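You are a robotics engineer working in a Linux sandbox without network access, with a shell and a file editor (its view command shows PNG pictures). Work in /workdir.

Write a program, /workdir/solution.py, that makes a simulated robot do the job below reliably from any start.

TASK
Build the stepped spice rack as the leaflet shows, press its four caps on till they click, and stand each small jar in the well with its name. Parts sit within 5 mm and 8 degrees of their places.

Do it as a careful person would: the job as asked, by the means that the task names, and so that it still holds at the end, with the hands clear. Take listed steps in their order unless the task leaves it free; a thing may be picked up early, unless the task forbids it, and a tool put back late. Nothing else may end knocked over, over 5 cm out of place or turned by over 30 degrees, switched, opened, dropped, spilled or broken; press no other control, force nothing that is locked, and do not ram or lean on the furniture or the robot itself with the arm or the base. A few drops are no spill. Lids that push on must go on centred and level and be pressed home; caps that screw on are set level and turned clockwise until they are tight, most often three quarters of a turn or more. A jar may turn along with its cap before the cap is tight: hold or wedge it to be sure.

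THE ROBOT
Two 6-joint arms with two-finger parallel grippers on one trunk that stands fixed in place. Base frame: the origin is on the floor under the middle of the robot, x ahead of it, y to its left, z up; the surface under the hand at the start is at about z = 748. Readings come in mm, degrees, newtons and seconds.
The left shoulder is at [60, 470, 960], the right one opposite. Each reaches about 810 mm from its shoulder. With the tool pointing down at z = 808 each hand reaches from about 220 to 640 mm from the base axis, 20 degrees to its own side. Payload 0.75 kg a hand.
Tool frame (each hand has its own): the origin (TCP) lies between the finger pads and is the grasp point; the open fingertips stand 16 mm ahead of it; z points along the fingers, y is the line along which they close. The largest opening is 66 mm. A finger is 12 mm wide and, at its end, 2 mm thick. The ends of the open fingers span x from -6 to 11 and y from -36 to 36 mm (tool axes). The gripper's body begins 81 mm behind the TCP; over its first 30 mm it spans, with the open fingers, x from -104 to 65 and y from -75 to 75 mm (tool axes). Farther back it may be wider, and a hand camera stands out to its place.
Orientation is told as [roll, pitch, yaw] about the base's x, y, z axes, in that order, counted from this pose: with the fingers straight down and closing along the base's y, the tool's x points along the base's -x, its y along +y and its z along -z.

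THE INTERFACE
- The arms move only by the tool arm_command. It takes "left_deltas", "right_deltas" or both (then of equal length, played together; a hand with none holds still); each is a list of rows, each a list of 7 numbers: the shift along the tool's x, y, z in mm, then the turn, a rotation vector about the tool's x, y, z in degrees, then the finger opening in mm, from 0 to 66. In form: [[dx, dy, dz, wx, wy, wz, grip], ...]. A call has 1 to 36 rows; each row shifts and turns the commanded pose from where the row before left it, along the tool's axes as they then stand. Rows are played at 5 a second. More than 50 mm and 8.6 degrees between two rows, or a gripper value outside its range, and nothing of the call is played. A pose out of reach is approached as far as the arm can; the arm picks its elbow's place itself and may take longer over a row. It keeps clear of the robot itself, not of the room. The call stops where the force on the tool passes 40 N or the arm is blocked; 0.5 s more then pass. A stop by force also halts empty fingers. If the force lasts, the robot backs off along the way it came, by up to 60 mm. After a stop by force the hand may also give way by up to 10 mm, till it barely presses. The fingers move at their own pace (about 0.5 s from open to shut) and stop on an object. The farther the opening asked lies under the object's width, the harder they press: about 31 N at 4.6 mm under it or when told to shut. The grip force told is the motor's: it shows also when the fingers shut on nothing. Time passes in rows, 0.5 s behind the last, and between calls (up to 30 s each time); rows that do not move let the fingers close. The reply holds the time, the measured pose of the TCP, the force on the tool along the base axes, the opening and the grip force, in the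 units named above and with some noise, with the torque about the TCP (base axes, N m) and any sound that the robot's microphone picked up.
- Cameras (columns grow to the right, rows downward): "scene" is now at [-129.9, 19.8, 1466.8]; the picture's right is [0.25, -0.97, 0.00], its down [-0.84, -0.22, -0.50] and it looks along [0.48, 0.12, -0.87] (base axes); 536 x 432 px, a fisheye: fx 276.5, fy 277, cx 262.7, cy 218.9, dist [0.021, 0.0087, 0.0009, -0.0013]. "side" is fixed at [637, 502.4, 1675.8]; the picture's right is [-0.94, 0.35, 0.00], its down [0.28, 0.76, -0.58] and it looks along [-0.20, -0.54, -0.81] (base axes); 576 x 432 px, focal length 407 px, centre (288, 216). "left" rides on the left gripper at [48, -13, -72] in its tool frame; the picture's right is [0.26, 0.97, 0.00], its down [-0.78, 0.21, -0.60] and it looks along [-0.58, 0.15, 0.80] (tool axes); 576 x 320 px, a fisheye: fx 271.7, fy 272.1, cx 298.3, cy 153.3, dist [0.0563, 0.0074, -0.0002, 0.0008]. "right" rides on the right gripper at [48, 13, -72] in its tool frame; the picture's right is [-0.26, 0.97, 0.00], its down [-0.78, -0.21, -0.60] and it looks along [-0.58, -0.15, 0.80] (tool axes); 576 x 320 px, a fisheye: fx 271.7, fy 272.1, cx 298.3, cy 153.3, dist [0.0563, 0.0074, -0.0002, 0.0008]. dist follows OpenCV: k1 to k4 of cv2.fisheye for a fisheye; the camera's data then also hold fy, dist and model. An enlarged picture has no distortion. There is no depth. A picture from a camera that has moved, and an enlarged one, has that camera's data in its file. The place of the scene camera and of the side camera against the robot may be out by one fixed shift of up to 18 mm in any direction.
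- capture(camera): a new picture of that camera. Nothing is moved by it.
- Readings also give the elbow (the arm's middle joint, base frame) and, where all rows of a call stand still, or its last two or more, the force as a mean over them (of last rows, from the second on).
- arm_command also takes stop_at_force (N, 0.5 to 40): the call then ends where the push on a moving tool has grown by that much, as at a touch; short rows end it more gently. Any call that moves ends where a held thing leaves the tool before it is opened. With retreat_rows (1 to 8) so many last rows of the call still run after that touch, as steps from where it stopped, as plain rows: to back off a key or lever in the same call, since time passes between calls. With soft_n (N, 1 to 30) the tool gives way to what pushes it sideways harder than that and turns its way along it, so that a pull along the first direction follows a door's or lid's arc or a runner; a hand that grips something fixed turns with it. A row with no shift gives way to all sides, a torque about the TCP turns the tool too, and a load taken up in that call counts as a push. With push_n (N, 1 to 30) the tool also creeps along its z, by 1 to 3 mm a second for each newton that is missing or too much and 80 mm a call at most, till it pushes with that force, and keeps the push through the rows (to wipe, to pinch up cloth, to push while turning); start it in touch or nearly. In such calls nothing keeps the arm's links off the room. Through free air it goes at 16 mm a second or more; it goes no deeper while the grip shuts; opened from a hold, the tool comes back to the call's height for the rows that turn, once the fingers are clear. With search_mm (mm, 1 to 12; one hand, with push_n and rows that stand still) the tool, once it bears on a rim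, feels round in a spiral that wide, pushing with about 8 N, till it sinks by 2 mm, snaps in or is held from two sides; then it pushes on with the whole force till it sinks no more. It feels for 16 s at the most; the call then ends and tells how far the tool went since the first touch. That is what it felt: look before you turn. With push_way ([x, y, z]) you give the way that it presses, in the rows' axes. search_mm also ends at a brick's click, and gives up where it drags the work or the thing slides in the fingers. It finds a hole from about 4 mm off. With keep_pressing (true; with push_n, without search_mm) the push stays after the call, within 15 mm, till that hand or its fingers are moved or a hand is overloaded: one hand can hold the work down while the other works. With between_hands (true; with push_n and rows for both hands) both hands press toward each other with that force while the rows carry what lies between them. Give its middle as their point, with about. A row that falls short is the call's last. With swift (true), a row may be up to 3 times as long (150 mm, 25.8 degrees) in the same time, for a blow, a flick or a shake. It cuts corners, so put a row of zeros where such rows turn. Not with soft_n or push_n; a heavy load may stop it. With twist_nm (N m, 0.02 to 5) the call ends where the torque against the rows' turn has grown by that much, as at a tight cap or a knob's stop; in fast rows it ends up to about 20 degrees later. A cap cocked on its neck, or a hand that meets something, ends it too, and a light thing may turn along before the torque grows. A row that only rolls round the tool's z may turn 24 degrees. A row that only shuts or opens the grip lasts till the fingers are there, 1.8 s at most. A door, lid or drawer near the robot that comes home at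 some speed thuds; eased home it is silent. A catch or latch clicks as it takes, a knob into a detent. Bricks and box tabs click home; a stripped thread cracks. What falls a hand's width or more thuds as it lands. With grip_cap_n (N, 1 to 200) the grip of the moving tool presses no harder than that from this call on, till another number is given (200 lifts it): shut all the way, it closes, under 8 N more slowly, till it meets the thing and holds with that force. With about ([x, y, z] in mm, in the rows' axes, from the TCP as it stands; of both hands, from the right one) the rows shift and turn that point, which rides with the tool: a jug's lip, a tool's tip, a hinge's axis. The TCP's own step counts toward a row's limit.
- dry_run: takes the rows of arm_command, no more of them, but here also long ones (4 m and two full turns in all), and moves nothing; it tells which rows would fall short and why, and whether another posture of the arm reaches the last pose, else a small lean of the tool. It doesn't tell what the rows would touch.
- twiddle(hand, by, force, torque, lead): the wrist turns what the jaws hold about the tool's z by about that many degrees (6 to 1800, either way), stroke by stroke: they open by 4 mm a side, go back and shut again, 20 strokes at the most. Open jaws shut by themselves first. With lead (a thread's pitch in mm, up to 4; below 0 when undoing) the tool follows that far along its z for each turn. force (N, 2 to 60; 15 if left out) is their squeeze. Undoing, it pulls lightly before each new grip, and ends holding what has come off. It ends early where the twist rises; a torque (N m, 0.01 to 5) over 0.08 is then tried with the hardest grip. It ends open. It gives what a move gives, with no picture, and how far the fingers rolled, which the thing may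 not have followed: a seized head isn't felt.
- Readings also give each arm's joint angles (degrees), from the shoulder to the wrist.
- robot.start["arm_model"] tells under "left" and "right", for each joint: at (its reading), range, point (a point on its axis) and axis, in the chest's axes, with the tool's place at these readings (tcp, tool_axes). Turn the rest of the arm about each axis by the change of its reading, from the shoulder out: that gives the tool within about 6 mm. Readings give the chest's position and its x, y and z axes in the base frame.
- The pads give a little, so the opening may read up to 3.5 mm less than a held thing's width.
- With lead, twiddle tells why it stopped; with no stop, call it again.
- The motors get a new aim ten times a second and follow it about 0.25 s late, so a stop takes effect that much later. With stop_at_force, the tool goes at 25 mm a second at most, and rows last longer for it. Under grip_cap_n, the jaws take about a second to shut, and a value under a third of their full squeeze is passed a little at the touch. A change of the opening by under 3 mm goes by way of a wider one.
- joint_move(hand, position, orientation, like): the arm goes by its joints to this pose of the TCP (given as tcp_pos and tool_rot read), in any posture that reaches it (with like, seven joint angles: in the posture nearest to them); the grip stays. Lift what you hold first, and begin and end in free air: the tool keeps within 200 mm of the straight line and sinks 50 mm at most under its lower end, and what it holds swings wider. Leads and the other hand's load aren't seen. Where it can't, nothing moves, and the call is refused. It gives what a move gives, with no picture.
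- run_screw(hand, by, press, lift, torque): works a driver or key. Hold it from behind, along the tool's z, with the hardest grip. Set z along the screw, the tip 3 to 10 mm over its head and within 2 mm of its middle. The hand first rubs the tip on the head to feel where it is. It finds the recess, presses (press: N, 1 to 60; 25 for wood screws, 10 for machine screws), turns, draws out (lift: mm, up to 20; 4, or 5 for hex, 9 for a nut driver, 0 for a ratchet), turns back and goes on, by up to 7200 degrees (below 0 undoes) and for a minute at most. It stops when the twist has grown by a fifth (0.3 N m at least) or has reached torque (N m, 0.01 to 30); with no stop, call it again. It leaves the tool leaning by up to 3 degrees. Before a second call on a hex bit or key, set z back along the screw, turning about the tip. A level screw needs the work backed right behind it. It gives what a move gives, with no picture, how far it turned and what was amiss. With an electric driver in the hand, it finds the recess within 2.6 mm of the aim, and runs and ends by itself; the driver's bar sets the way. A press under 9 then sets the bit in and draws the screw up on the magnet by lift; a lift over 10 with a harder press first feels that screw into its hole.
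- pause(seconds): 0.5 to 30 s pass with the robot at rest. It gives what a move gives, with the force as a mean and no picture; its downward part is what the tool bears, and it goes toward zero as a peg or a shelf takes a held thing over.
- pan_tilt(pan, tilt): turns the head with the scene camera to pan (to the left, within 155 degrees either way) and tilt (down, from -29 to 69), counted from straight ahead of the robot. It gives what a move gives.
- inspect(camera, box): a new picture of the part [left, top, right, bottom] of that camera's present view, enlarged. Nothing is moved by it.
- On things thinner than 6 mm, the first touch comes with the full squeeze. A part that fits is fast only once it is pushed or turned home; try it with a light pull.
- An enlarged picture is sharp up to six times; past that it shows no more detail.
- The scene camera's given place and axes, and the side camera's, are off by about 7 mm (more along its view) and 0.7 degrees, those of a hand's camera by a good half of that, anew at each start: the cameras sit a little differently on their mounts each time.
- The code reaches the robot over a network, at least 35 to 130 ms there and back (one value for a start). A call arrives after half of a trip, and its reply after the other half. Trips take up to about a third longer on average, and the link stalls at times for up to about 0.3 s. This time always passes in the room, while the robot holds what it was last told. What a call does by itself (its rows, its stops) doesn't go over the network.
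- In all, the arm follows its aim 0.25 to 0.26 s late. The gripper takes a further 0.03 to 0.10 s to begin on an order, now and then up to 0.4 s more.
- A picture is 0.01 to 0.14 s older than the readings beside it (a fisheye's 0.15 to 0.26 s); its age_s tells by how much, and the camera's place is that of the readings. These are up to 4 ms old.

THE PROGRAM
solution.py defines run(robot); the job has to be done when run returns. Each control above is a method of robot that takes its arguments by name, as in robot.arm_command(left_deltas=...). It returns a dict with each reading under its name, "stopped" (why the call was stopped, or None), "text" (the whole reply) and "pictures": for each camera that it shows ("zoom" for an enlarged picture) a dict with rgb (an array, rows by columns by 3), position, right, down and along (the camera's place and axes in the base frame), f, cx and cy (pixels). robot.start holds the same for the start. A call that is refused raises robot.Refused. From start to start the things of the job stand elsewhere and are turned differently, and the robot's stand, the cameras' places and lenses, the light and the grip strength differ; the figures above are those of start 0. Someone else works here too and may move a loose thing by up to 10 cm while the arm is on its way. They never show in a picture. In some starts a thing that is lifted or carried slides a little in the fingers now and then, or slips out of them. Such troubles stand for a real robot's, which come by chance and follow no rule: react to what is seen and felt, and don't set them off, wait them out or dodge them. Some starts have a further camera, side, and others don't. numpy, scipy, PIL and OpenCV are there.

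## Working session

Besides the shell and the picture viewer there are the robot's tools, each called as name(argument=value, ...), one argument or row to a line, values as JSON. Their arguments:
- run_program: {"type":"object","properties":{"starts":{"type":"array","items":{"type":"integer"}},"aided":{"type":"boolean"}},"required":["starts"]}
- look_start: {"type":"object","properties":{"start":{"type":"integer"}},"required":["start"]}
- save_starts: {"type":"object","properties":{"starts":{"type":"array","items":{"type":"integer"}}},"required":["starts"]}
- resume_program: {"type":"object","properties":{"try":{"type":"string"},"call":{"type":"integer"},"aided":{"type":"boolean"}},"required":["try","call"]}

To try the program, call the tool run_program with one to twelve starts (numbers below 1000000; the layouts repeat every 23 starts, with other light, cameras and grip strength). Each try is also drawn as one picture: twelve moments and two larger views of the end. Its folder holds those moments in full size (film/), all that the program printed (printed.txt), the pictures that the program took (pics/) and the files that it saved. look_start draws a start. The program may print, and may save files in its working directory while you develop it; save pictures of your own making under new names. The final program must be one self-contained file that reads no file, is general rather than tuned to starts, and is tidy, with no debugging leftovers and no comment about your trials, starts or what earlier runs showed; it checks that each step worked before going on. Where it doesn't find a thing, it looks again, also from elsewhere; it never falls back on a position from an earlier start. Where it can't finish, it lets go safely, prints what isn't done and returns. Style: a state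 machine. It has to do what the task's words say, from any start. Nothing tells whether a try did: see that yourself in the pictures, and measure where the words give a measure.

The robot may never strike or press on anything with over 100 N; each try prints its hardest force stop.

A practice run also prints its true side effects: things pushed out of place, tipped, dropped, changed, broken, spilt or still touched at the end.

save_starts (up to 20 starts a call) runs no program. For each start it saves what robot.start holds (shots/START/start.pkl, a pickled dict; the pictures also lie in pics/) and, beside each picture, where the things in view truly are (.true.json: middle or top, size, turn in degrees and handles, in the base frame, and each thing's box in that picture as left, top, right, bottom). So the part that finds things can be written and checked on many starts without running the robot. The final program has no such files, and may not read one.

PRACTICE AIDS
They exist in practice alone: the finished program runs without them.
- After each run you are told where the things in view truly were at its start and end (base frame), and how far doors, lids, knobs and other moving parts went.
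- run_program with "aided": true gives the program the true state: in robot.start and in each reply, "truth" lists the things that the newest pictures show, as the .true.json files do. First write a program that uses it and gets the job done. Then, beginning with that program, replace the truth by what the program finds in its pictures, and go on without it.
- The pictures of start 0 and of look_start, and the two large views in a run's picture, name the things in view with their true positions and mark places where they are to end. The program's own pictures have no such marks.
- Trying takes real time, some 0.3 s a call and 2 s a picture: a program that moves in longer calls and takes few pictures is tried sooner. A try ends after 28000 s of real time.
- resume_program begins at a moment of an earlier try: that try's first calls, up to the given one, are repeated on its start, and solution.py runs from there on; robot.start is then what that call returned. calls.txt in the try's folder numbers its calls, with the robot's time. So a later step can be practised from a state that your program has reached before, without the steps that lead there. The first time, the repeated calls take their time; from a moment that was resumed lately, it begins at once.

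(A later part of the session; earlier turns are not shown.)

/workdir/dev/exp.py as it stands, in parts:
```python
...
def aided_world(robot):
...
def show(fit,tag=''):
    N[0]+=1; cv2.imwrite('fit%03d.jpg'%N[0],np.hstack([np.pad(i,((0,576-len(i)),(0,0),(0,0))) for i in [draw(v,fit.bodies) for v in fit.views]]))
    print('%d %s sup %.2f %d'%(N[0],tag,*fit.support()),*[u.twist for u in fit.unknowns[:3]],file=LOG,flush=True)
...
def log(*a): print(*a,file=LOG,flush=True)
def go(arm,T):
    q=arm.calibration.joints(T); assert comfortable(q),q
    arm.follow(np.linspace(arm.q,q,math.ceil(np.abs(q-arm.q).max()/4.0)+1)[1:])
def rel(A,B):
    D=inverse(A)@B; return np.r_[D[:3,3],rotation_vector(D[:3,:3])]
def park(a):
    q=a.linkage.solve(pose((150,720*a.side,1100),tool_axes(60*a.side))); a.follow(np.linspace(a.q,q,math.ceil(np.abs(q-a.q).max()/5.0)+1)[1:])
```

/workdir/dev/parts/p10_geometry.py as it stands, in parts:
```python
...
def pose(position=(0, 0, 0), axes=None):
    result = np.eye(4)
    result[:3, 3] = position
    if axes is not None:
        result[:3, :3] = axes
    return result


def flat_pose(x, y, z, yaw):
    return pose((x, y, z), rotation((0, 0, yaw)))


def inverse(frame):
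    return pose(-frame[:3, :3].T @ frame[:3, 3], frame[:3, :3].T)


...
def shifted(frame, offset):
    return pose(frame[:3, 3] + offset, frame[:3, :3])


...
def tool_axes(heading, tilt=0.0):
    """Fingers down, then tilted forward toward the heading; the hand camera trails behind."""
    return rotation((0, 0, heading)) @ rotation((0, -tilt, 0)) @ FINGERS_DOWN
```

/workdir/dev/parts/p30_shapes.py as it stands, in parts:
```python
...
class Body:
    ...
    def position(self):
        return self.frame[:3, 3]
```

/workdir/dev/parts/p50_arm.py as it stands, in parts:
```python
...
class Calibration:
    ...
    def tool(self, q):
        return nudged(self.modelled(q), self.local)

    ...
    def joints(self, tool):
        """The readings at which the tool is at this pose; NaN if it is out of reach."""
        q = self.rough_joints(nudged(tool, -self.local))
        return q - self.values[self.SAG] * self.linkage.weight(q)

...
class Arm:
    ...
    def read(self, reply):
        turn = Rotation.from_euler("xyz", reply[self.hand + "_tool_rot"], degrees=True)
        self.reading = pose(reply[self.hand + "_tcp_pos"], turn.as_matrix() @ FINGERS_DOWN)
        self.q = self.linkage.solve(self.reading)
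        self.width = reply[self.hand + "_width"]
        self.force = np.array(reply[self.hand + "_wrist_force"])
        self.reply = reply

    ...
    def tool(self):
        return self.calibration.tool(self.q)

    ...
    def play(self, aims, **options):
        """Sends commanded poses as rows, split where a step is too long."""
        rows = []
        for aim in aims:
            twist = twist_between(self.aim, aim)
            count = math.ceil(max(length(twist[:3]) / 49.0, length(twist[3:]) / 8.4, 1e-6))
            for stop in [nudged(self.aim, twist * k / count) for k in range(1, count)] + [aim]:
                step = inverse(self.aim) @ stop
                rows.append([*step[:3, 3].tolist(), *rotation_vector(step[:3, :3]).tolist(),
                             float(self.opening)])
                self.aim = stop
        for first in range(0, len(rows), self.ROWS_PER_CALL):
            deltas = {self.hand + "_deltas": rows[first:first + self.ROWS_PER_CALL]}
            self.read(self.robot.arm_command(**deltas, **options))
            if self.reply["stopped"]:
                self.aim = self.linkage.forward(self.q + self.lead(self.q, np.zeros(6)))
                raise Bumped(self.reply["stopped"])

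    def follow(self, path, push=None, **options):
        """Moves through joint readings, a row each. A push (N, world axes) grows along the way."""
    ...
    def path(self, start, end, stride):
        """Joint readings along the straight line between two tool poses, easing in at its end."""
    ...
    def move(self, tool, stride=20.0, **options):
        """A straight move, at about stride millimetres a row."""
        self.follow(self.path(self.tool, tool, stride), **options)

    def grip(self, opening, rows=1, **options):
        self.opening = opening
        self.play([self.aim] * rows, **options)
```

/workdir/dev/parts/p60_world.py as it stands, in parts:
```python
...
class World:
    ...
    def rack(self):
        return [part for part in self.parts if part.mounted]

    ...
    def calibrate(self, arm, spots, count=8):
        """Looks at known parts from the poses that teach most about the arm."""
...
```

```bash
cd /workdir; grep -v ' cal ' $(ls -d runs/* | tail -1)/log.txt | sed 's/  */ /g'
```

```text
1 head sup 0.85 1326 [-0.23 0.17 1.52 0.01 0.05 0. ] [0.19 0.36 0. 0. 0. 0.06] [-0.01 0.25 0. 0. 0. 0.01]
[-0.26 -0.36 -0.57 0.44 1.44 -1.11 1.1 -0.95 -1.94 0.22 0.12 0.05 0. 0. 0.02 0.69 0.84 0. 1.22 -0.86 -0.07 -0.2 0.19 0.01]
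10 pre sup 0.86 241 [ 0.09 -0.35 -0.2 -0.24 0.15 0.72] [ 0.17 -0.45 0. 0.33 0. -0.08]
at [-0.17 0.26 0.7 0. -0.28 -0.13]
width 9.3 [-0.21 0.47 0.83 -0.16 -0.18 -0.05]
11 held sup 0.81 288 [ 0.26 0.8 -0.72 0.26 0.16 0.13] [ 1.51 -1.97 -0.11 -0.41 0.44 -0.26]
grasp [ 1.42 -1.11 0.32 -0.68 0.22 -0.15] 9.3
12 hover sup 0.84 444 [-1.04 -0.87 0.55 -0.19 -0.2 -0.39] [ 0.95 0.46 -1.3 -0.29 0.5 0.61] [-0.4 -1.16 0. 0. 0. -0.15]
 seen [-0.11 0.21 5.41 -0.18 0.44 0.24] grasp [ 1.86 -1.52 -0.97 -0.74 -0.27 0.51]
TRIAL 0 [0 0] [ 0.1 -0.38 -1.75 0.01 -0.28 -0.37] [-3.9 4.7 10. ]
 sweep 0 [ 1.26 -1.77 -1.56 -0.26 -0.29 0.22] [ 19.3 -17. 0.9]
 sweep 1 [-0.81 1.59 -9.43 0.11 0.2 0.27] [-16.9 15. 3.7]
 seat [ 1.16 0.75 -10.29 -0.06 -0.7 0.02] [ 6.6 -6.8 16. ]
13 in sup 0.79 371 [-0.35 0.03 0.23 -0.23 -0.19 -0.03] [ 0.95 -0.82 -0.6 2.93 0.39 -0.23] [ 0.37 0.11 0. 0. 0. -0.16]
 seen [ 0.92 2.69 -9.84 2.57 -0.46 -0.09] grasp [ 2.56 -0.64 -1.73 1.9 -0.66 -0.75]
 out [ 0.21 1.86 12.88 2.34 -0.47 -0.05]
14 hover sup 0.80 419 [ 0.17 0.01 -0.32 0.03 -0.07 -0.08] [ 0.03 -0.09 0.4 -0.88 0.7 -0.51] [-0.02 -0.08 0. 0. 0. 0.06]
 seen [-1.12 0.7 6.88 -0.53 0.67 -0.71] grasp [ 2.71 -0.53 -1.3 0.88 -1.35 -0.91]
TRIAL 1 [-0.71 1.63] [-3.53 2.5 -9.61 0.23 0.19 -0.26] [-11.5 9.9 1.9]
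15 in sup 0.80 365 [-0.01 0.12 0.26 -0.24 -0.01 0.04] [ 0.35 0.34 -0.91 0.59 -0.39 0.21] [-0.04 -0.04 0. 0. 0. -0.11]
 seen [ -2.97 3.23 -10.03 0.6 -0.24 0.12] grasp [ 2.73 -0.85 -2.31 1.49 -0.95 -0.92]
 out [-3.57 2.67 11.5 0.46 -0.09 0.12]
16 hover sup 0.81 421 [-0.22 0.52 0.13 0.27 0.03 0.03] [-0.22 -0.18 -1.99 -1.1 2.53 -0.31] [0.07 0.21 0. 0. 0. 0.14]
 seen [-3.2 -1.2 7.04 -1.03 2.6 -0.34] grasp [ 1.93 -0.73 -4.11 0.36 -3.48 -0.79]
TRIAL 2 [1.91 0.77] [ -1.3 2.88 -10.28 0.53 0.66 0.24] [-13.7 12.9 2.2]
 seat [ 0.01 2.34 -12.57 0.12 -0.37 0.07] [ 0.1 -0.2 11.7]
17 in sup 0.80 371 [-0.21 -0.6 -0.01 -0.15 -0. -0.11] [0.67 0.07 0.21 0.89 1.48 0.13] [-0.41 -0.27 0. 0. 0. -0.04]
 seen [ -0.96 2.49 -11.68 0.83 1.11 0.12] grasp [ 2.61 -0.81 -4.08 1.23 -4.95 -1. ]
 out [-1.12 1.97 9.76 0.56 1.13 0.17]
18 hover sup 0.81 416 [ 0.05 0.22 0.77 -0.05 -0.02 0.04] [ 0.22 0.22 -0.5 -1.03 0.65 0.13] [ 0.33 0.1 0. 0. 0. -0.04]
 seen [-1.03 0.35 6.84 -1. 0.61 0.39] grasp [ 2.67 -1.06 -4.6 0.32 -5.61 -0.48]
TRIAL 3 [1.49 1.73] [-1.99 2.02 -9.86 0.35 0.54 0.25] [-5.4 5.2 2.3]
19 in sup 0.79 370 [ 0.16 0.14 -0.8 -0.03 -0.03 -0.14] [-0.27 -0.27 0.4 0.77 -0.71 -0.36] [ 0.03 -0.02 0. 0. 0. -0.05]
 seen [ -1.52 2.85 -10.01 1.04 -0.22 -0.2 ] grasp [ 2.58 -0.82 -4.15 0.89 -4.9 -1.1 ]
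 out [ 0.75 0.72 13.75 0.8 -0.17 -0.18]
20 hover sup 0.81 412 [-0.06 -0.03 0.15 0.09 -0.06 0.03] [ 0.39 0.11 -0.44 -0.67 0.84 -0.17] [-0. 0.21 0. 0. 0. 0.07]
 seen [-1.56 -2.06 6.88 -0.65 0.84 -0. ] grasp [ 2.8 -0.94 -4.66 0.2 -5.74 -1. ]
TRIAL 4 [ 0.73 -0.3 ] [ -2.08 2.29 -10.48 0.61 0.58 -0.07] [-10.8 11.2 1.8]
 seat [ -0.42 1.18 -12.98 0.12 -0.55 -0.3 ] [ 6.2 -6.8 12.4]
21 in sup 0.78 356 [-0.79 -0.07 -0.39 0.13 0.11 -0.1 ] [ 0.21 -0.04 1.5 0.87 2.07 0.62] [-0.2 -0.2 0. 0. 0. -0.01]
 seen [ -3.62 2.2 -11.12 1.07 1.64 0.27] grasp [ 3.43 -0.94 -3.15 1.24 -7.81 -0.77]
 out [-2.65 1.5 9.89 0.82 1.66 0.35]
22 hover sup 0.80 393 [ 0.69 0.12 1.71 -0.33 -0.1 0.15] [ 0.67 0.14 -0.66 -0.63 1.23 -0.33] [0.32 0.14 0. 0. 0. 0.03]
 seen [-0.43 -0.58 9.19 -0.73 1.12 -0.12] grasp [ 3.92 -1.13 -4.05 0.54 -9.05 -0.8 ]
TRIAL 5 [-0.11 -0.72] [ 0.19 -1.11 -3.15 0.24 -0.27 -0.19] [-6.9 6.4 8.1]
 search [-1.32 1.65 -4.47 -0.44 -1.45 1.52] [ 16.1 -10. 9.4] 16.799999999999983 None 
23 in sup 0.77 347 [-0.19 0.4 -1.67 0.33 0.14 -0.23] [ 0.41 0.75 1.3 -1.64 2.67 0.35] [-2.32 0.98 0. 0. 0. 0.61]
 seen [-0.74 -0.43 -3.98 -1.75 1.35 1.1 ] grasp [ 4.65 -1.79 -2.87 -0.72 -11.76 0.23]
[-0.11 0.2 -0.31 0.35 1.12 -1.55 0.87 -0.35 -1.41 -0.12 -0.13 -0.02 0. -0. -0.04 0.82 0.05 -0. -2.63 0.69 2.08 -0.2 -0.21 -0.06]
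32 pre sup 0.81 201 [-0.46 -0.5 -0.08 -0.19 -0.34 -0.11] [ 0.09 0.01 0. 0.26 0. -0.71]
at [-1.16 -1.19 0.1 0.08 -0.31 -0.23]
width 9.3 [-1.5 -0.77 1.69 0.01 -0.22 -0.03]
33 held sup 0.85 307 [ 0.57 0.4 -1.51 -0.11 0.38 -0.14] [-0.76 -0.57 0.92 -0.11 -0.72 0.75]
grasp [-0.78 -0.04 2.42 0.85 -0.09 0.58] 9.3
34 hover sup 0.88 357 [-0.43 0.42 1.02 -0.09 -0.37 -0.02] [ 0.67 -0.82 -2.6 -0.29 0.51 -0.29] [0.42 0.89 0. 0. 0. 0.32]
 seen [-1.2 -2.44 6.37 -0.36 0.44 -0.39] grasp [-0.56 0.71 -0.19 0.48 -0.6 0.35]
TRIAL 0 [0 0] [-2.3 -1.24 -8.52 -0.26 0.45 -0.27] [-5. -3.4 2.1]
 seat [ -1.77 -1.17 -13.11 0.1 -0.16 0. ] [ 8.6 4.9 13.1]
35 in sup 0.88 313 [-0.21 -0.12 -0.02 0.14 0.15 -0.08] [ 0.07 0.28 -0.34 -0.52 0.9 -0.18] [-1.34 -0.64 0. 0. 0. -0.26]
 seen [ -1.14 -0.31 -13.72 -0.24 0.92 -0.01] grasp [-0.59 0.39 -0.54 -0.06 -1.49 0.26]
 out [-2.84 -1.16 5.6 -0.34 1.09 -0.09]
36 hover sup 0.89 357 [ 0.26 -0.1 -0.4 -0.06 -0.35 0.08] [ 0.15 -0.14 -0.04 -0.26 -0.18 -0.14] [-0.09 0.07 0. 0. 0. -0.11]
 seen [ 0.3 -1.1 4.95 -0.38 0.02 -0.02] grasp [-0.46 0.54 -0.57 -0.36 -1.29 0.17]
TRIAL 1 [-1.08 1.92] [-0.51 0.39 -1.73 0.28 -0.17 -0.56] [1.5 1.1 9.6]
 search [ 0.54 -0.34 -14.51 -0.48 -1.75 -0.65] [4.7 3.4 2.7] 5.5 stopped in row 3 (right hand): it sank and bears again, or is held from two sides; the commanded pose is now the measured one 
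37 in sup 0.91 317 [-0.54 0.03 0.09 0.13 0.22 -0.02] [ 0.45 0.22 0.06 -0.34 2.56 0.18] [-1.5 -0.21 0. 0. 0. -0.47]
 seen [ 0.03 0.19 -13.92 -0.65 1.06 0.05] grasp [-0.05 0.31 -0.52 -0.67 -3.83 0.43]
 out [-2.63 -1.08 1.23 -0.85 1.84 -0.13]
38 hover sup 0.89 363 [ 0.16 0.12 -0.36 -0.17 -0.26 -0.11] [ 0.08 -0.14 0.23 0.02 -0.47 -0.11] [-0.11 0.09 0. 0. 0. -0.08]
 seen [ 2.68 -0.39 6.49 -0.33 -0.46 -0.24] grasp [ 0.05 0.45 -0.24 -0.69 -3.35 0.31]
TRIAL 2 [ 1.89 -1.94] [ 2.58 -2.64 -2.09 -0.06 -0.13 -0.05] [-6. -1.6 10.7]
 sweep 0 [ -0.95 -1.77 -10.84 -0.15 0.58 -0.08] [-11.1 -6. 0.4]
 seat [ 0.18 -1.22 -14.03 -0.18 -0.33 -0.19] [ 4. 2.8 14.1]
39 in sup 0.90 317 [-0.35 -0.11 0.69 0.08 0.18 0.04] [ 0.15 -0.01 -0.41 0.31 1.23 -0.02] [-0.44 -0.28 0. 0. 0. -0.11]
 seen [ -0.81 -0.3 -14.16 0.25 1.13 -0.01] grasp [ 0.11 0.46 -0.62 -0.4 -4.56 0.23]
 out [-1.55 -1.07 6.62 0.13 1.29 -0.06]
40 hover sup 0.89 358 [ 0.5 0.29 -0.67 -0.1 -0.04 0.04] [-0.07 -0.04 0.53 -0.1 -0.46 -0.12] [0.03 0.12 0. 0. 0. 0.01]
 seen [ 2.28 -1.01 8.43 -0.23 -0.38 -0.22] grasp [ 0.13 0.49 -0.05 -0.53 -4.1 0.13]
TRIAL 3 [-0.91 1.24] [-0.51 -0.99 -8. -0.2 0.29 -0.3 ] [3.6 0.6 3.7]
41 in sup 0.89 316 [-0.17 0.14 0.5 0.03 0.1 0.11] [ 0.01 -0.01 -0.42 0.28 0.44 0.23] [-0.11 -0.35 0. 0. 0. -0.04]
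 seen [-1.04 -0.08 -8.19 0.17 0.87 0.13] grasp [ 0.07 0.49 -0.45 -0.22 -4.53 0.3 ]
 out [-1.51 -0.2 12.86 -0.06 1.14 0.36]
42 hover sup 0.87 349 [ 0.02 -0.2 -0.87 -0.01 0. -0.07] [ 0.14 0. 0.97 -0.27 -1. 0.03] [-0.38 0.26 0. 0. 0. -0.1 ]
 seen [ 2.34 -1.79 7.33 -0.4 -1.04 0.28] grasp [ 0.4 0.49 0.5 -0.48 -3.53 0.38]
TRIAL 4 [ 1.41 -0.34] [-0.09 -1.58 -6.99 -0.24 0.34 -0.07] [-4. -3.1 3.4]
 seat [ -0.27 -1.53 -13.95 0.23 0.02 -0.06] [3.4 2.5 9.2]
43 in sup 0.90 315 [-0.2 -0.33 0.79 0.12 0.01 0.05] [-0.14 -0.07 -1.15 0.42 1.15 -0.18] [-0.35 -0.33 0. 0. 0. -0.11]
 seen [ -1.16 -0.2 -14.04 0.8 1.21 -0.08] grasp [ 0.08 0.58 -0.59 -0.12 -4.68 0.11]
 out [-1.09 -0.34 7.7 0.68 1.3 -0.09]
44 hover sup 0.89 349 [ 0.6 0.28 0.09 -0.15 -0.38 0.05] [ 0.01 0.01 0.14 -0.28 -0.32 -0.02] [-0.04 0.1 0. 0. 0. -0.04]
 seen [ 2.41 -0.83 8.45 -0.35 -0.53 -0.02] grasp [ 0.12 0.58 -0.44 -0.4 -4.35 0.15]
TRIAL 5 [-0.5 1.04] [ 0.27 -1.12 -5.64 0.13 0.09 -0.17] [1.6 0.8 4.3]
 search [ -2.29 -3.91 -14.95 1.21 -1.57 -0.67] [-1.1 -1.6 8.5] 17.600000000000023 None 
45 in sup 0.89 298 [-0.75 0.02 -0.45 0.07 0.27 0.06] [ 0.84 -0.46 0.66 1.46 2.89 -0.57] [-1.8 -2.47 0. 0. 0. -0.97]
 seen [ -1.59 0.12 -14.25 2.64 1.71 -0.23] grasp [ 1.02 0.94 0.23 0.81 -7.26 -0.8 ]
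```

```bash
cd /workdir
sed -i 's/self.aim = self.linkage.forward(self.q + self.lead(self.q, np.zeros(6)))/self.aim = self.reading/' dev/parts/p50_arm.py
cat >> dev/exp.py <<'E'
CUR=[None,0]
class Proxy:
    def __getattr__(s,k):
        if k.startswith('__'): raise AttributeError(k)
        v=getattr(CUR[0],k)
        if k in('start','Refused'): return v
        def f(*a,**kw): CUR[1]+=1; return v(*a,**kw)
        return f
def attach(robot): CUR[0]=robot; return Proxy()
def save(X,tag): pickle.dump((X,CUR[1]),open('ckpt_%s.pkl'%tag,'wb')); log('CHECKPOINT',tag,CUR[1])
def load(path):
    X,CUR[1]=pickle.load(open('/workdir/runs/'+path,'rb')); return X
E
cat > solution.py <<'E'
import sys; sys.path.insert(0,'/workdir/dev')
from exp import *
def pick(W,a,S,g,opening,lift=40):
    T=S.frame@g
    go(a,shifted(T,[0,0,110])); a.opening=opening
    a.move(T@pose((0,0,-70))); show(W.look(a,[S],(.5,.5,0),(.3,0,.3)),'pre'); T=S.frame@g
    a.move(T,10); log('at',rel(T,a.tool))
    a.grip(0); log('width',a.width,rel(T,a.tool))
    a.held=S; a.grasp=inverse(S.frame)@a.tool
    a.move(shifted(a.tool,[0,0,lift]),10); show(W.look(a,head=(a.held.middle,190),slip=2),'held'); log('grasp',rel(g,a.grasp),a.width)
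def run(robot):
    robot=attach(robot)
    W=aided_world(robot); L,R=W.arms
    P=W.plinth
    sides=sorted([p for p in W.parts if p.kind=='side'],key=lambda p:-p.position[1])
    for a,S in zip(W.arms,sides):
        go(a,pose((330,250*a.side,1020),tool_axes(-40*a.side)))
        for f in W.calibrate(a,[P.position+(-70,y*a.side,20) for y in (0,130)]+[P.position+(-130,220*a.side,0)]): show(f,'cal')
        g=pose((21,0,58),tool_axes(0,20 if a is L else 10))
        pick(W,a,S,g,40)
        Gf=lambda: P.frame@pose((0,SIDE_Y*a.side,PLINTH_HEIGHT)); G=Gf()
        a.move(shifted(a.tool,[0,0,40]))
        a.move(shifted(G,[0,0,60])@a.grasp)
        def look(tag,slip=.5):
            show(W.look(a,W.rack(),(.7,.7,0),(0,0,.2),slip,head=(G[:3,3]+(0,-30*a.side,30),140)),tag); log('  seen',rel(Gf(),S.frame),'grasp',rel(g,a.grasp)); return Gf()
        def at(x,y,z): return a.calibration.joints(G@pose((x,y,z))@a.grasp)
        def state(): return rel(G,a.tool@inverse(a.grasp))
        a.move(shifted(G,[0,0,18])@a.grasp,10); G=look('hover',1)
        a.follow([at(0,0,z) for z in (12,7,4,2,1,0,-1,-2,-3)],push=np.outer([0,0,0,0,0,0,.3,.6,1],[0,0,-5])); log('down',state(),a.force)
        for k in range(8):
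            if state()[2]<-7: break
            amp=(3+k//4*1.5)*(-1)**k; w=np.r_[np.linspace(0,1,6)[1:],np.linspace(1,0,4)[1:]]*amp; z=min(state()[2],0)-3; ax=k//2%2
            a.follow([at(u*ax,u*(1-ax),z) for u in w],push=[0,0,-6]); log('   sweep',k,state(),a.force)
        e=state(); a.follow([at(e[0],e[1],z) for z in np.linspace(e[2],-14,4)],push=[0,0,-3]); log('   seat',state(),a.force)
        a.follow([a.q],push=np.zeros(3)); a.grip(30); a.held=None
        a.move(shifted(a.tool,[0,0,90])); S.frame=shifted(G,[0,0,-12]); show(W.look(a,[S],1,1,head=(G[:3,3]+(0,-30*a.side,30),140)),'after'); log('seen',rel(G,S.frame)); S.mounted=True
        a.move(shifted(a.tool,[-100,0,20])); park(a)
    save(W,'sides')
    a=L; S=[p for p in W.parts if 'light' in p.name][0]
    go(a,pose((400,300,1000),tool_axes(-20)))
    for off,tilt in ((0,0),(50,0),(100,0),(50,25)):
        g=pose((0,off,5),tool_axes(-90,tilt))@pose((-4.5,0,-FINGERTIP))
        if off==0: S.frame=S.frame@flat_pose(0,0,0,0); log(S.frame@g)
        F0=S.frame; pick(W,a,S,g,66,30)
        a.move(shifted(a.tool,[0,0,30]),30); a.move(shifted(a.tool,[0,0,-30]),30); a.read(robot.pause(seconds=6)); show(W.look(a,head=(a.held.middle,190),slip=2),'held'); log('grasp',rel(g,a.grasp),a.width)
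        a.move(shifted(F0,[0,0,-1])@a.grasp,6); a.grip(66); a.held=None; S.frame=F0
        a.move(shifted(a.tool,[0,0,70])); show(W.look(a,[S],(2,2,0),(0,0,1)),'after')
E
```

```text
(no output)
```

run_program(
  starts=[0],
  aided=true,
)

```text
start 0: the program ran to its end; ended at 321 s after 157 calls; force stops 0; side effects: none; picture: runs/017_start0/film.png
truly, at the start (base frame, mm): spice rack plinth middle [550.0, -60.0, 770.0], turned -90.0 degrees; stepped side middle [385.0, 30.0, 822.0], turned 180.0 degrees; stepped side middle [385.0, -150.0, 822.0], turned 180.0 degrees; small salt jar middle [710.0, -348.0, 783.0], turned -72.0 degrees; small paprika jar middle [345.0, -324.0, 795.0], turned -6.0 degrees; small dill jar middle [337.0, -137.0, 795.0], turned -169.0 degrees; small turmeric jar middle [550.0, -280.0, 795.0], turned -81.0 degrees; small pepper jar middle [681.0, -483.0, 783.0], turned -95.0 degrees; light jar shelf middle [490.0, 210.0, 767.0], turned 0.0 degrees; small cinnamon jar middle [598.0, -538.0, 768.0], turned -180.0 degrees; small poppy jar middle [505.0, -534.0, 783.0], turned 42.0 degrees; small curry jar middle [472.0, -296.0, 795.0], turned -166.0 degrees; small sumac jar middle [326.0, -439.0, 795.0], turned 131.0 degrees; small rose jar middle [515.0, -393.0, 795.0], turned 163.0 degrees; dark jar shelf middle [537.0, 336.0, 767.0], turned -11.0 degrees; notched rail middle [490.0, 143.0, 770.0], turned 0.0 degrees
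truly, at the end (base frame, mm): spice rack plinth middle [549.0, -60.0, 770.0], turned -90.0 degrees; stepped side middle [549.0, 85.0, 836.0], turned -90.0 degrees; stepped side middle [549.0, -206.0, 830.0], turned -90.0 degrees; small salt jar middle [710.0, -348.0, 783.0], turned -72.0 degrees; small paprika jar middle [345.0, -324.0, 795.0], turned -6.0 degrees; small dill jar middle [337.0, -137.0, 795.0], turned -169.0 degrees; small turmeric jar middle [550.0, -280.0, 795.0], turned -81.0 degrees; small pepper jar middle [681.0, -483.0, 783.0], turned -95.0 degrees; light jar shelf middle [489.0, 213.0, 767.0], turned 1.0 degrees; small cinnamon jar middle [598.0, -538.0, 768.0], turned -180.0 degrees; small poppy jar middle [505.0, -534.0, 783.0], turned 42.0 degrees; small curry jar middle [472.0, -296.0, 795.0], turned -166.0 degrees; small sumac jar middle [326.0, -439.0, 795.0], turned 131.0 degrees; small rose jar middle [515.0, -393.0, 795.0], turned 163.0 degrees; dark jar shelf middle [537.0, 336.0, 767.0], turned -11.0 degrees; notched rail middle [490.0, 143.0, 770.0], turned 0.0 degrees
```

```bash
cd /workdir; grep -v ' cal ' $(ls -d runs/* | tail -1)/log.txt | sed 's/  */ /g'
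```

```text
1 head sup 0.86 1332 [-0.28 0.28 1.58 0. 0.05 0. ] [0.18 0.4 0. 0. 0. 0.06] [-0. 0.21 0. 0. 0. -0.05]
10 pre sup 0.84 230 [-1.53 -0.97 0.92 0.24 -0.34 -0.23] [ 0.04 -0.4 0. 0.25 0. 0.03]
at [ 1.24 -0.79 0.53 -0.03 -0.01 -0.31]
width 9.0 [-0.3 0.03 0.66 0.08 -0.01 -0.31]
11 held sup 0.83 361 [ 0.07 0.5 -0.95 -0.07 0.08 0.01] [ 1.66 -1.41 -0.02 0.16 0.66 -0.17]
grasp [ 1.02 -1.55 0.1 -0.6 -0.17 -0.25] 9.0
12 hover sup 0.83 437 [-0.73 -1.52 2.26 -0.09 -0.41 -0.1 ] [ 1.19 0.26 -3.34 -0.57 0.73 0.3 ] [-0.32 -0.97 0. 0. 0. -0.14]
 seen [-1.45 -0.75 14.58 -0.62 0.72 0.5 ] grasp [ 1.06 -1.69 -3.03 -1.03 -0.9 0.2 ]
down [-1.92 1.55 -7.28 0.35 0.25 0.28] [ 0.8 -1. 5.5]
 seat [ -1.1 0.95 -10.87 -0.19 -0.46 -0.02] [ 7.8 -9. 12.8]
13 after sup 0.82 509 [-0.8 0.49 0.01 -0. 0.01 -0.07] [ 1.98 2.17 -0.64 0.48 0.11 -0.3 ]
seen [ 1.97 2.17 -12.64 0.48 0.11 -0.3 ]
22 pre sup 0.77 198 [-2.98 2.19 -0.99 0.08 0.19 0.37] [ 0.09 -0.43 0. -0.15 0. -0.7 ]
at [-0.75 -1.91 1.37 -0.01 -0.45 -0.3 ]
width 9.1 [-0.74 -2.21 2.58 0.21 -0.44 -0.2 ]
23 held sup 0.88 343 [ 0.36 1.28 -1.17 -0.21 0.15 -0.24] [-1.97 -1.81 0.7 0.34 -0.43 0.68]
grasp [ 1.05 -0.13 3.09 0.74 -0.78 0.38] 9.1
24 hover sup 0.85 331 [-0.05 -0.15 0.9 -0.16 -0.37 0.05] [ 0.61 -0.69 -1.52 -0.14 0.45 -0.1 ] [0.35 0.51 0. 0. 0. 0.08]
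 seen [-0.43 -1.55 14.92 -0.44 0.63 -0.01] grasp [ 1.4 0.49 1.53 0.56 -1.22 0.31]
down [ -1.35 -1.6 -10.26 -0.4 0.42 -0.09] [-4.4 -3. 3. ]
 seat [ -0.75 -1.1 -13.43 -0.02 0.02 -0.01] [ 6.4 3.8 11.4]
25 after sup 0.74 370 [-0.85 -0.01 -0.61 0.24 -0.16 0.06] [-1.07 -1.04 -0.37 -0.36 -0.09 -0.27]
seen [ -1.07 -1.04 -12.37 -0.36 -0.09 -0.27]
CHECKPOINT sides 88
[[ -1. -0. 0. 494.35]
 [ -0. 1. 0. 210.69]
 [ 0. 0. -1. 781.5 ]
 [ 0. 0. 0. 1. ]]
26 pre sup 0.84 212 [ 1.29 -0.24 -0.42 0.02 0.15 0.06] [ 0.12 -0.18 0. -0.09 0. 0.02]
at [ 0.42 -0.01 -0.37 -0.12 -0.04 -0.16]
width 55.8 [ 0.51 0.09 0.54 -0.02 -0.04 -0.06]
27 held sup 0.84 581 [ 0.05 -0.06 -0.77 -0.03 -0. -0.03] [ 0.03 1.1 -0.21 -0.08 -0.1 -0.1 ]
grasp [ 0.51 -0.98 0.27 -0.1 0.07 -0.15] 55.8
28 held sup 0.86 586 [-0.15 -0.4 -0.22 0.14 0.01 0.02] [-0.02 0.01 0.06 -0.09 0.02 -0.02]
grasp [ 0.46 -0.95 0.3 -0.18 0.06 -0.16] 55.8
29 after sup 0.82 208 [-0.19 -0.17 0.14 0.03 -0.07 -0.05] [-1.83 0.38 0. 0. 0. -0.02]
30 pre sup 0.87 225 [ 0.26 -0.14 0.75 -0.03 -0.03 0.08] [ 0.28 0.04 0. -0.09 0. -0.05]
at [ 1.18 0.15 0.45 0.01 -0.21 -0.17]
width 55.8 [ 1.28 0.24 0.63 0.02 0.09 -0.17]
31 held sup 0.87 554 [ 0.17 0.86 -0.61 -0.11 0.13 -0.05] [ 0.06 1.13 0.01 -0.14 -0.43 -0.2 ]
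grasp [ 1.35 -0.88 0.66 -0.12 0.51 -0.37] 55.8
32 held sup 0.82 511 [-0.43 -0.41 -0.02 0.11 -0.1 -0.01] [-0.01 -0.05 -0.11 0.15 -0.05 -0.02]
grasp [ 1.33 -0.81 0.52 0.03 0.57 -0.38] 55.8
33 after sup 0.88 230 [ 0.25 0.11 -0. -0.05 -0.02 0. ] [0.67 1.19 0. 0. 0. 0.16]
34 pre sup 0.88 247 [-0.23 -0.21 0.49 0.09 0.05 0.03] [-0.23 -0.1 0. -0.03 0. 0.02]
at [-0.1 -0.69 -0.08 -0.23 -0.16 -0.04]
width 55.6 [ 0.41 -0.31 0.51 -0.12 0.04 0.06]
35 held sup 0.84 479 [ 0.26 0.11 -0.32 -0.1 0.02 0.02] [-0.61 0.5 0.08 -0.03 -0.26 0.01]
grasp [-0.21 -0.8 0.61 -0.15 0.3 0.07] 55.6
36 held sup 0.78 434 [-0.28 -0.14 0.14 0.05 -0.08 -0.06] [-0.07 -0.05 -0.03 0.03 0.03 -0.02]
grasp [-0.28 -0.74 0.56 -0.12 0.27 0.05] 55.6
37 after sup 0.87 245 [ 0.36 -0.17 -0.04 0.04 0.05 0.04] [-0.62 0.66 0. 0. 0. 0.14]
38 pre sup 0.86 231 [-0.43 -0.28 0.37 -0.03 -0.03 -0.01] [ 0.12 -0. 0. -0.07 0. -0.02]
at [-0.37 -1.82 -0.35 -0.27 -0.35 0.01]
width 55.7 [-1.33 -2.33 0.13 0.03 -0.24 0.02]
39 held sup 0.83 533 [-0.29 0.6 -0.69 -0.06 0.01 -0.15] [ 1.83 -1.41 0.52 -0.05 -0.19 0.17]
grasp [ 0.51 -0.9 0.12 0.04 -0.06 0.2 ] 55.7
40 held sup 0.78 503 [-0.16 -0.42 -0.17 0.06 -0.06 -0.02] [-0.11 -0.09 0.07 0.24 0.06 0.01]
grasp [ 0.41 -0.81 0.5 0.26 -0.12 0.1 ] 55.7
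41 after sup 0.85 209 [ 0.47 -0.23 -0.14 0.06 0.04 0.05] [0.27 0.64 0. 0. 0. 0.27]
```

```bash
cd /workdir; ls dev dev/parts runs; wc -l dev/parts/*.py dev/*.py solution.py
```

```text
dev:
__pycache__
cam22.pkl
exp.py
kitparam.py
lib.py
lst.py
mont.py
parts
plot.py
raw.py
t1.py
t10.py
t11.py
t12.py
t13.py
t2.py
t3.py
t4.py
t5.py
t6.py
t6b.py
t7.py
t8.py
t9.py
views.pkl
viz.py

dev/parts:
p10_geometry.py
p20_kinematics.py
p30_shapes.py
p35_kit.py
p40_fitting.py
p45_gripper.py
p50_arm.py
p60_world.py

runs:
002_start1
004_start0
005_start0
006_start11
006_start12
006_start14
006_start2
007_start0
007_start13
007_start22
008_start0
009_start3
009_start9
010_start3
010_start9
011_start3
012_start3
013_start3
014_start0
015_start0
016_start0
017_start0
   87 dev/parts/p10_geometry.py
   89 dev/parts/p20_kinematics.py
  133 dev/parts/p30_shapes.py
  105 dev/parts/p35_kit.py
  244 dev/parts/p40_fitting.py
   42 dev/parts/p45_gripper.py
  191 dev/parts/p50_arm.py
  111 dev/parts/p60_world.py
   46 dev/exp.py
   43 dev/kitparam.py
    4 dev/lib.py
    9 dev/lst.py
   15 dev/mont.py
   15 dev/plot.py
   32 dev/raw.py
   13 dev/t1.py
    8 dev/t10.py
   27 dev/t11.py
   21 dev/t12.py
   45 dev/t13.py
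   25 dev/t2.py
   14 dev/t3.py
    9 dev/t4.py
   26 dev/t5.py
   37 dev/t6.py
   37 dev/t6b.py
   14 dev/t7.py
   20 dev/t8.py
   13 dev/t9.py
   27 dev/viz.py
   47 solution.py
 1549 total
```

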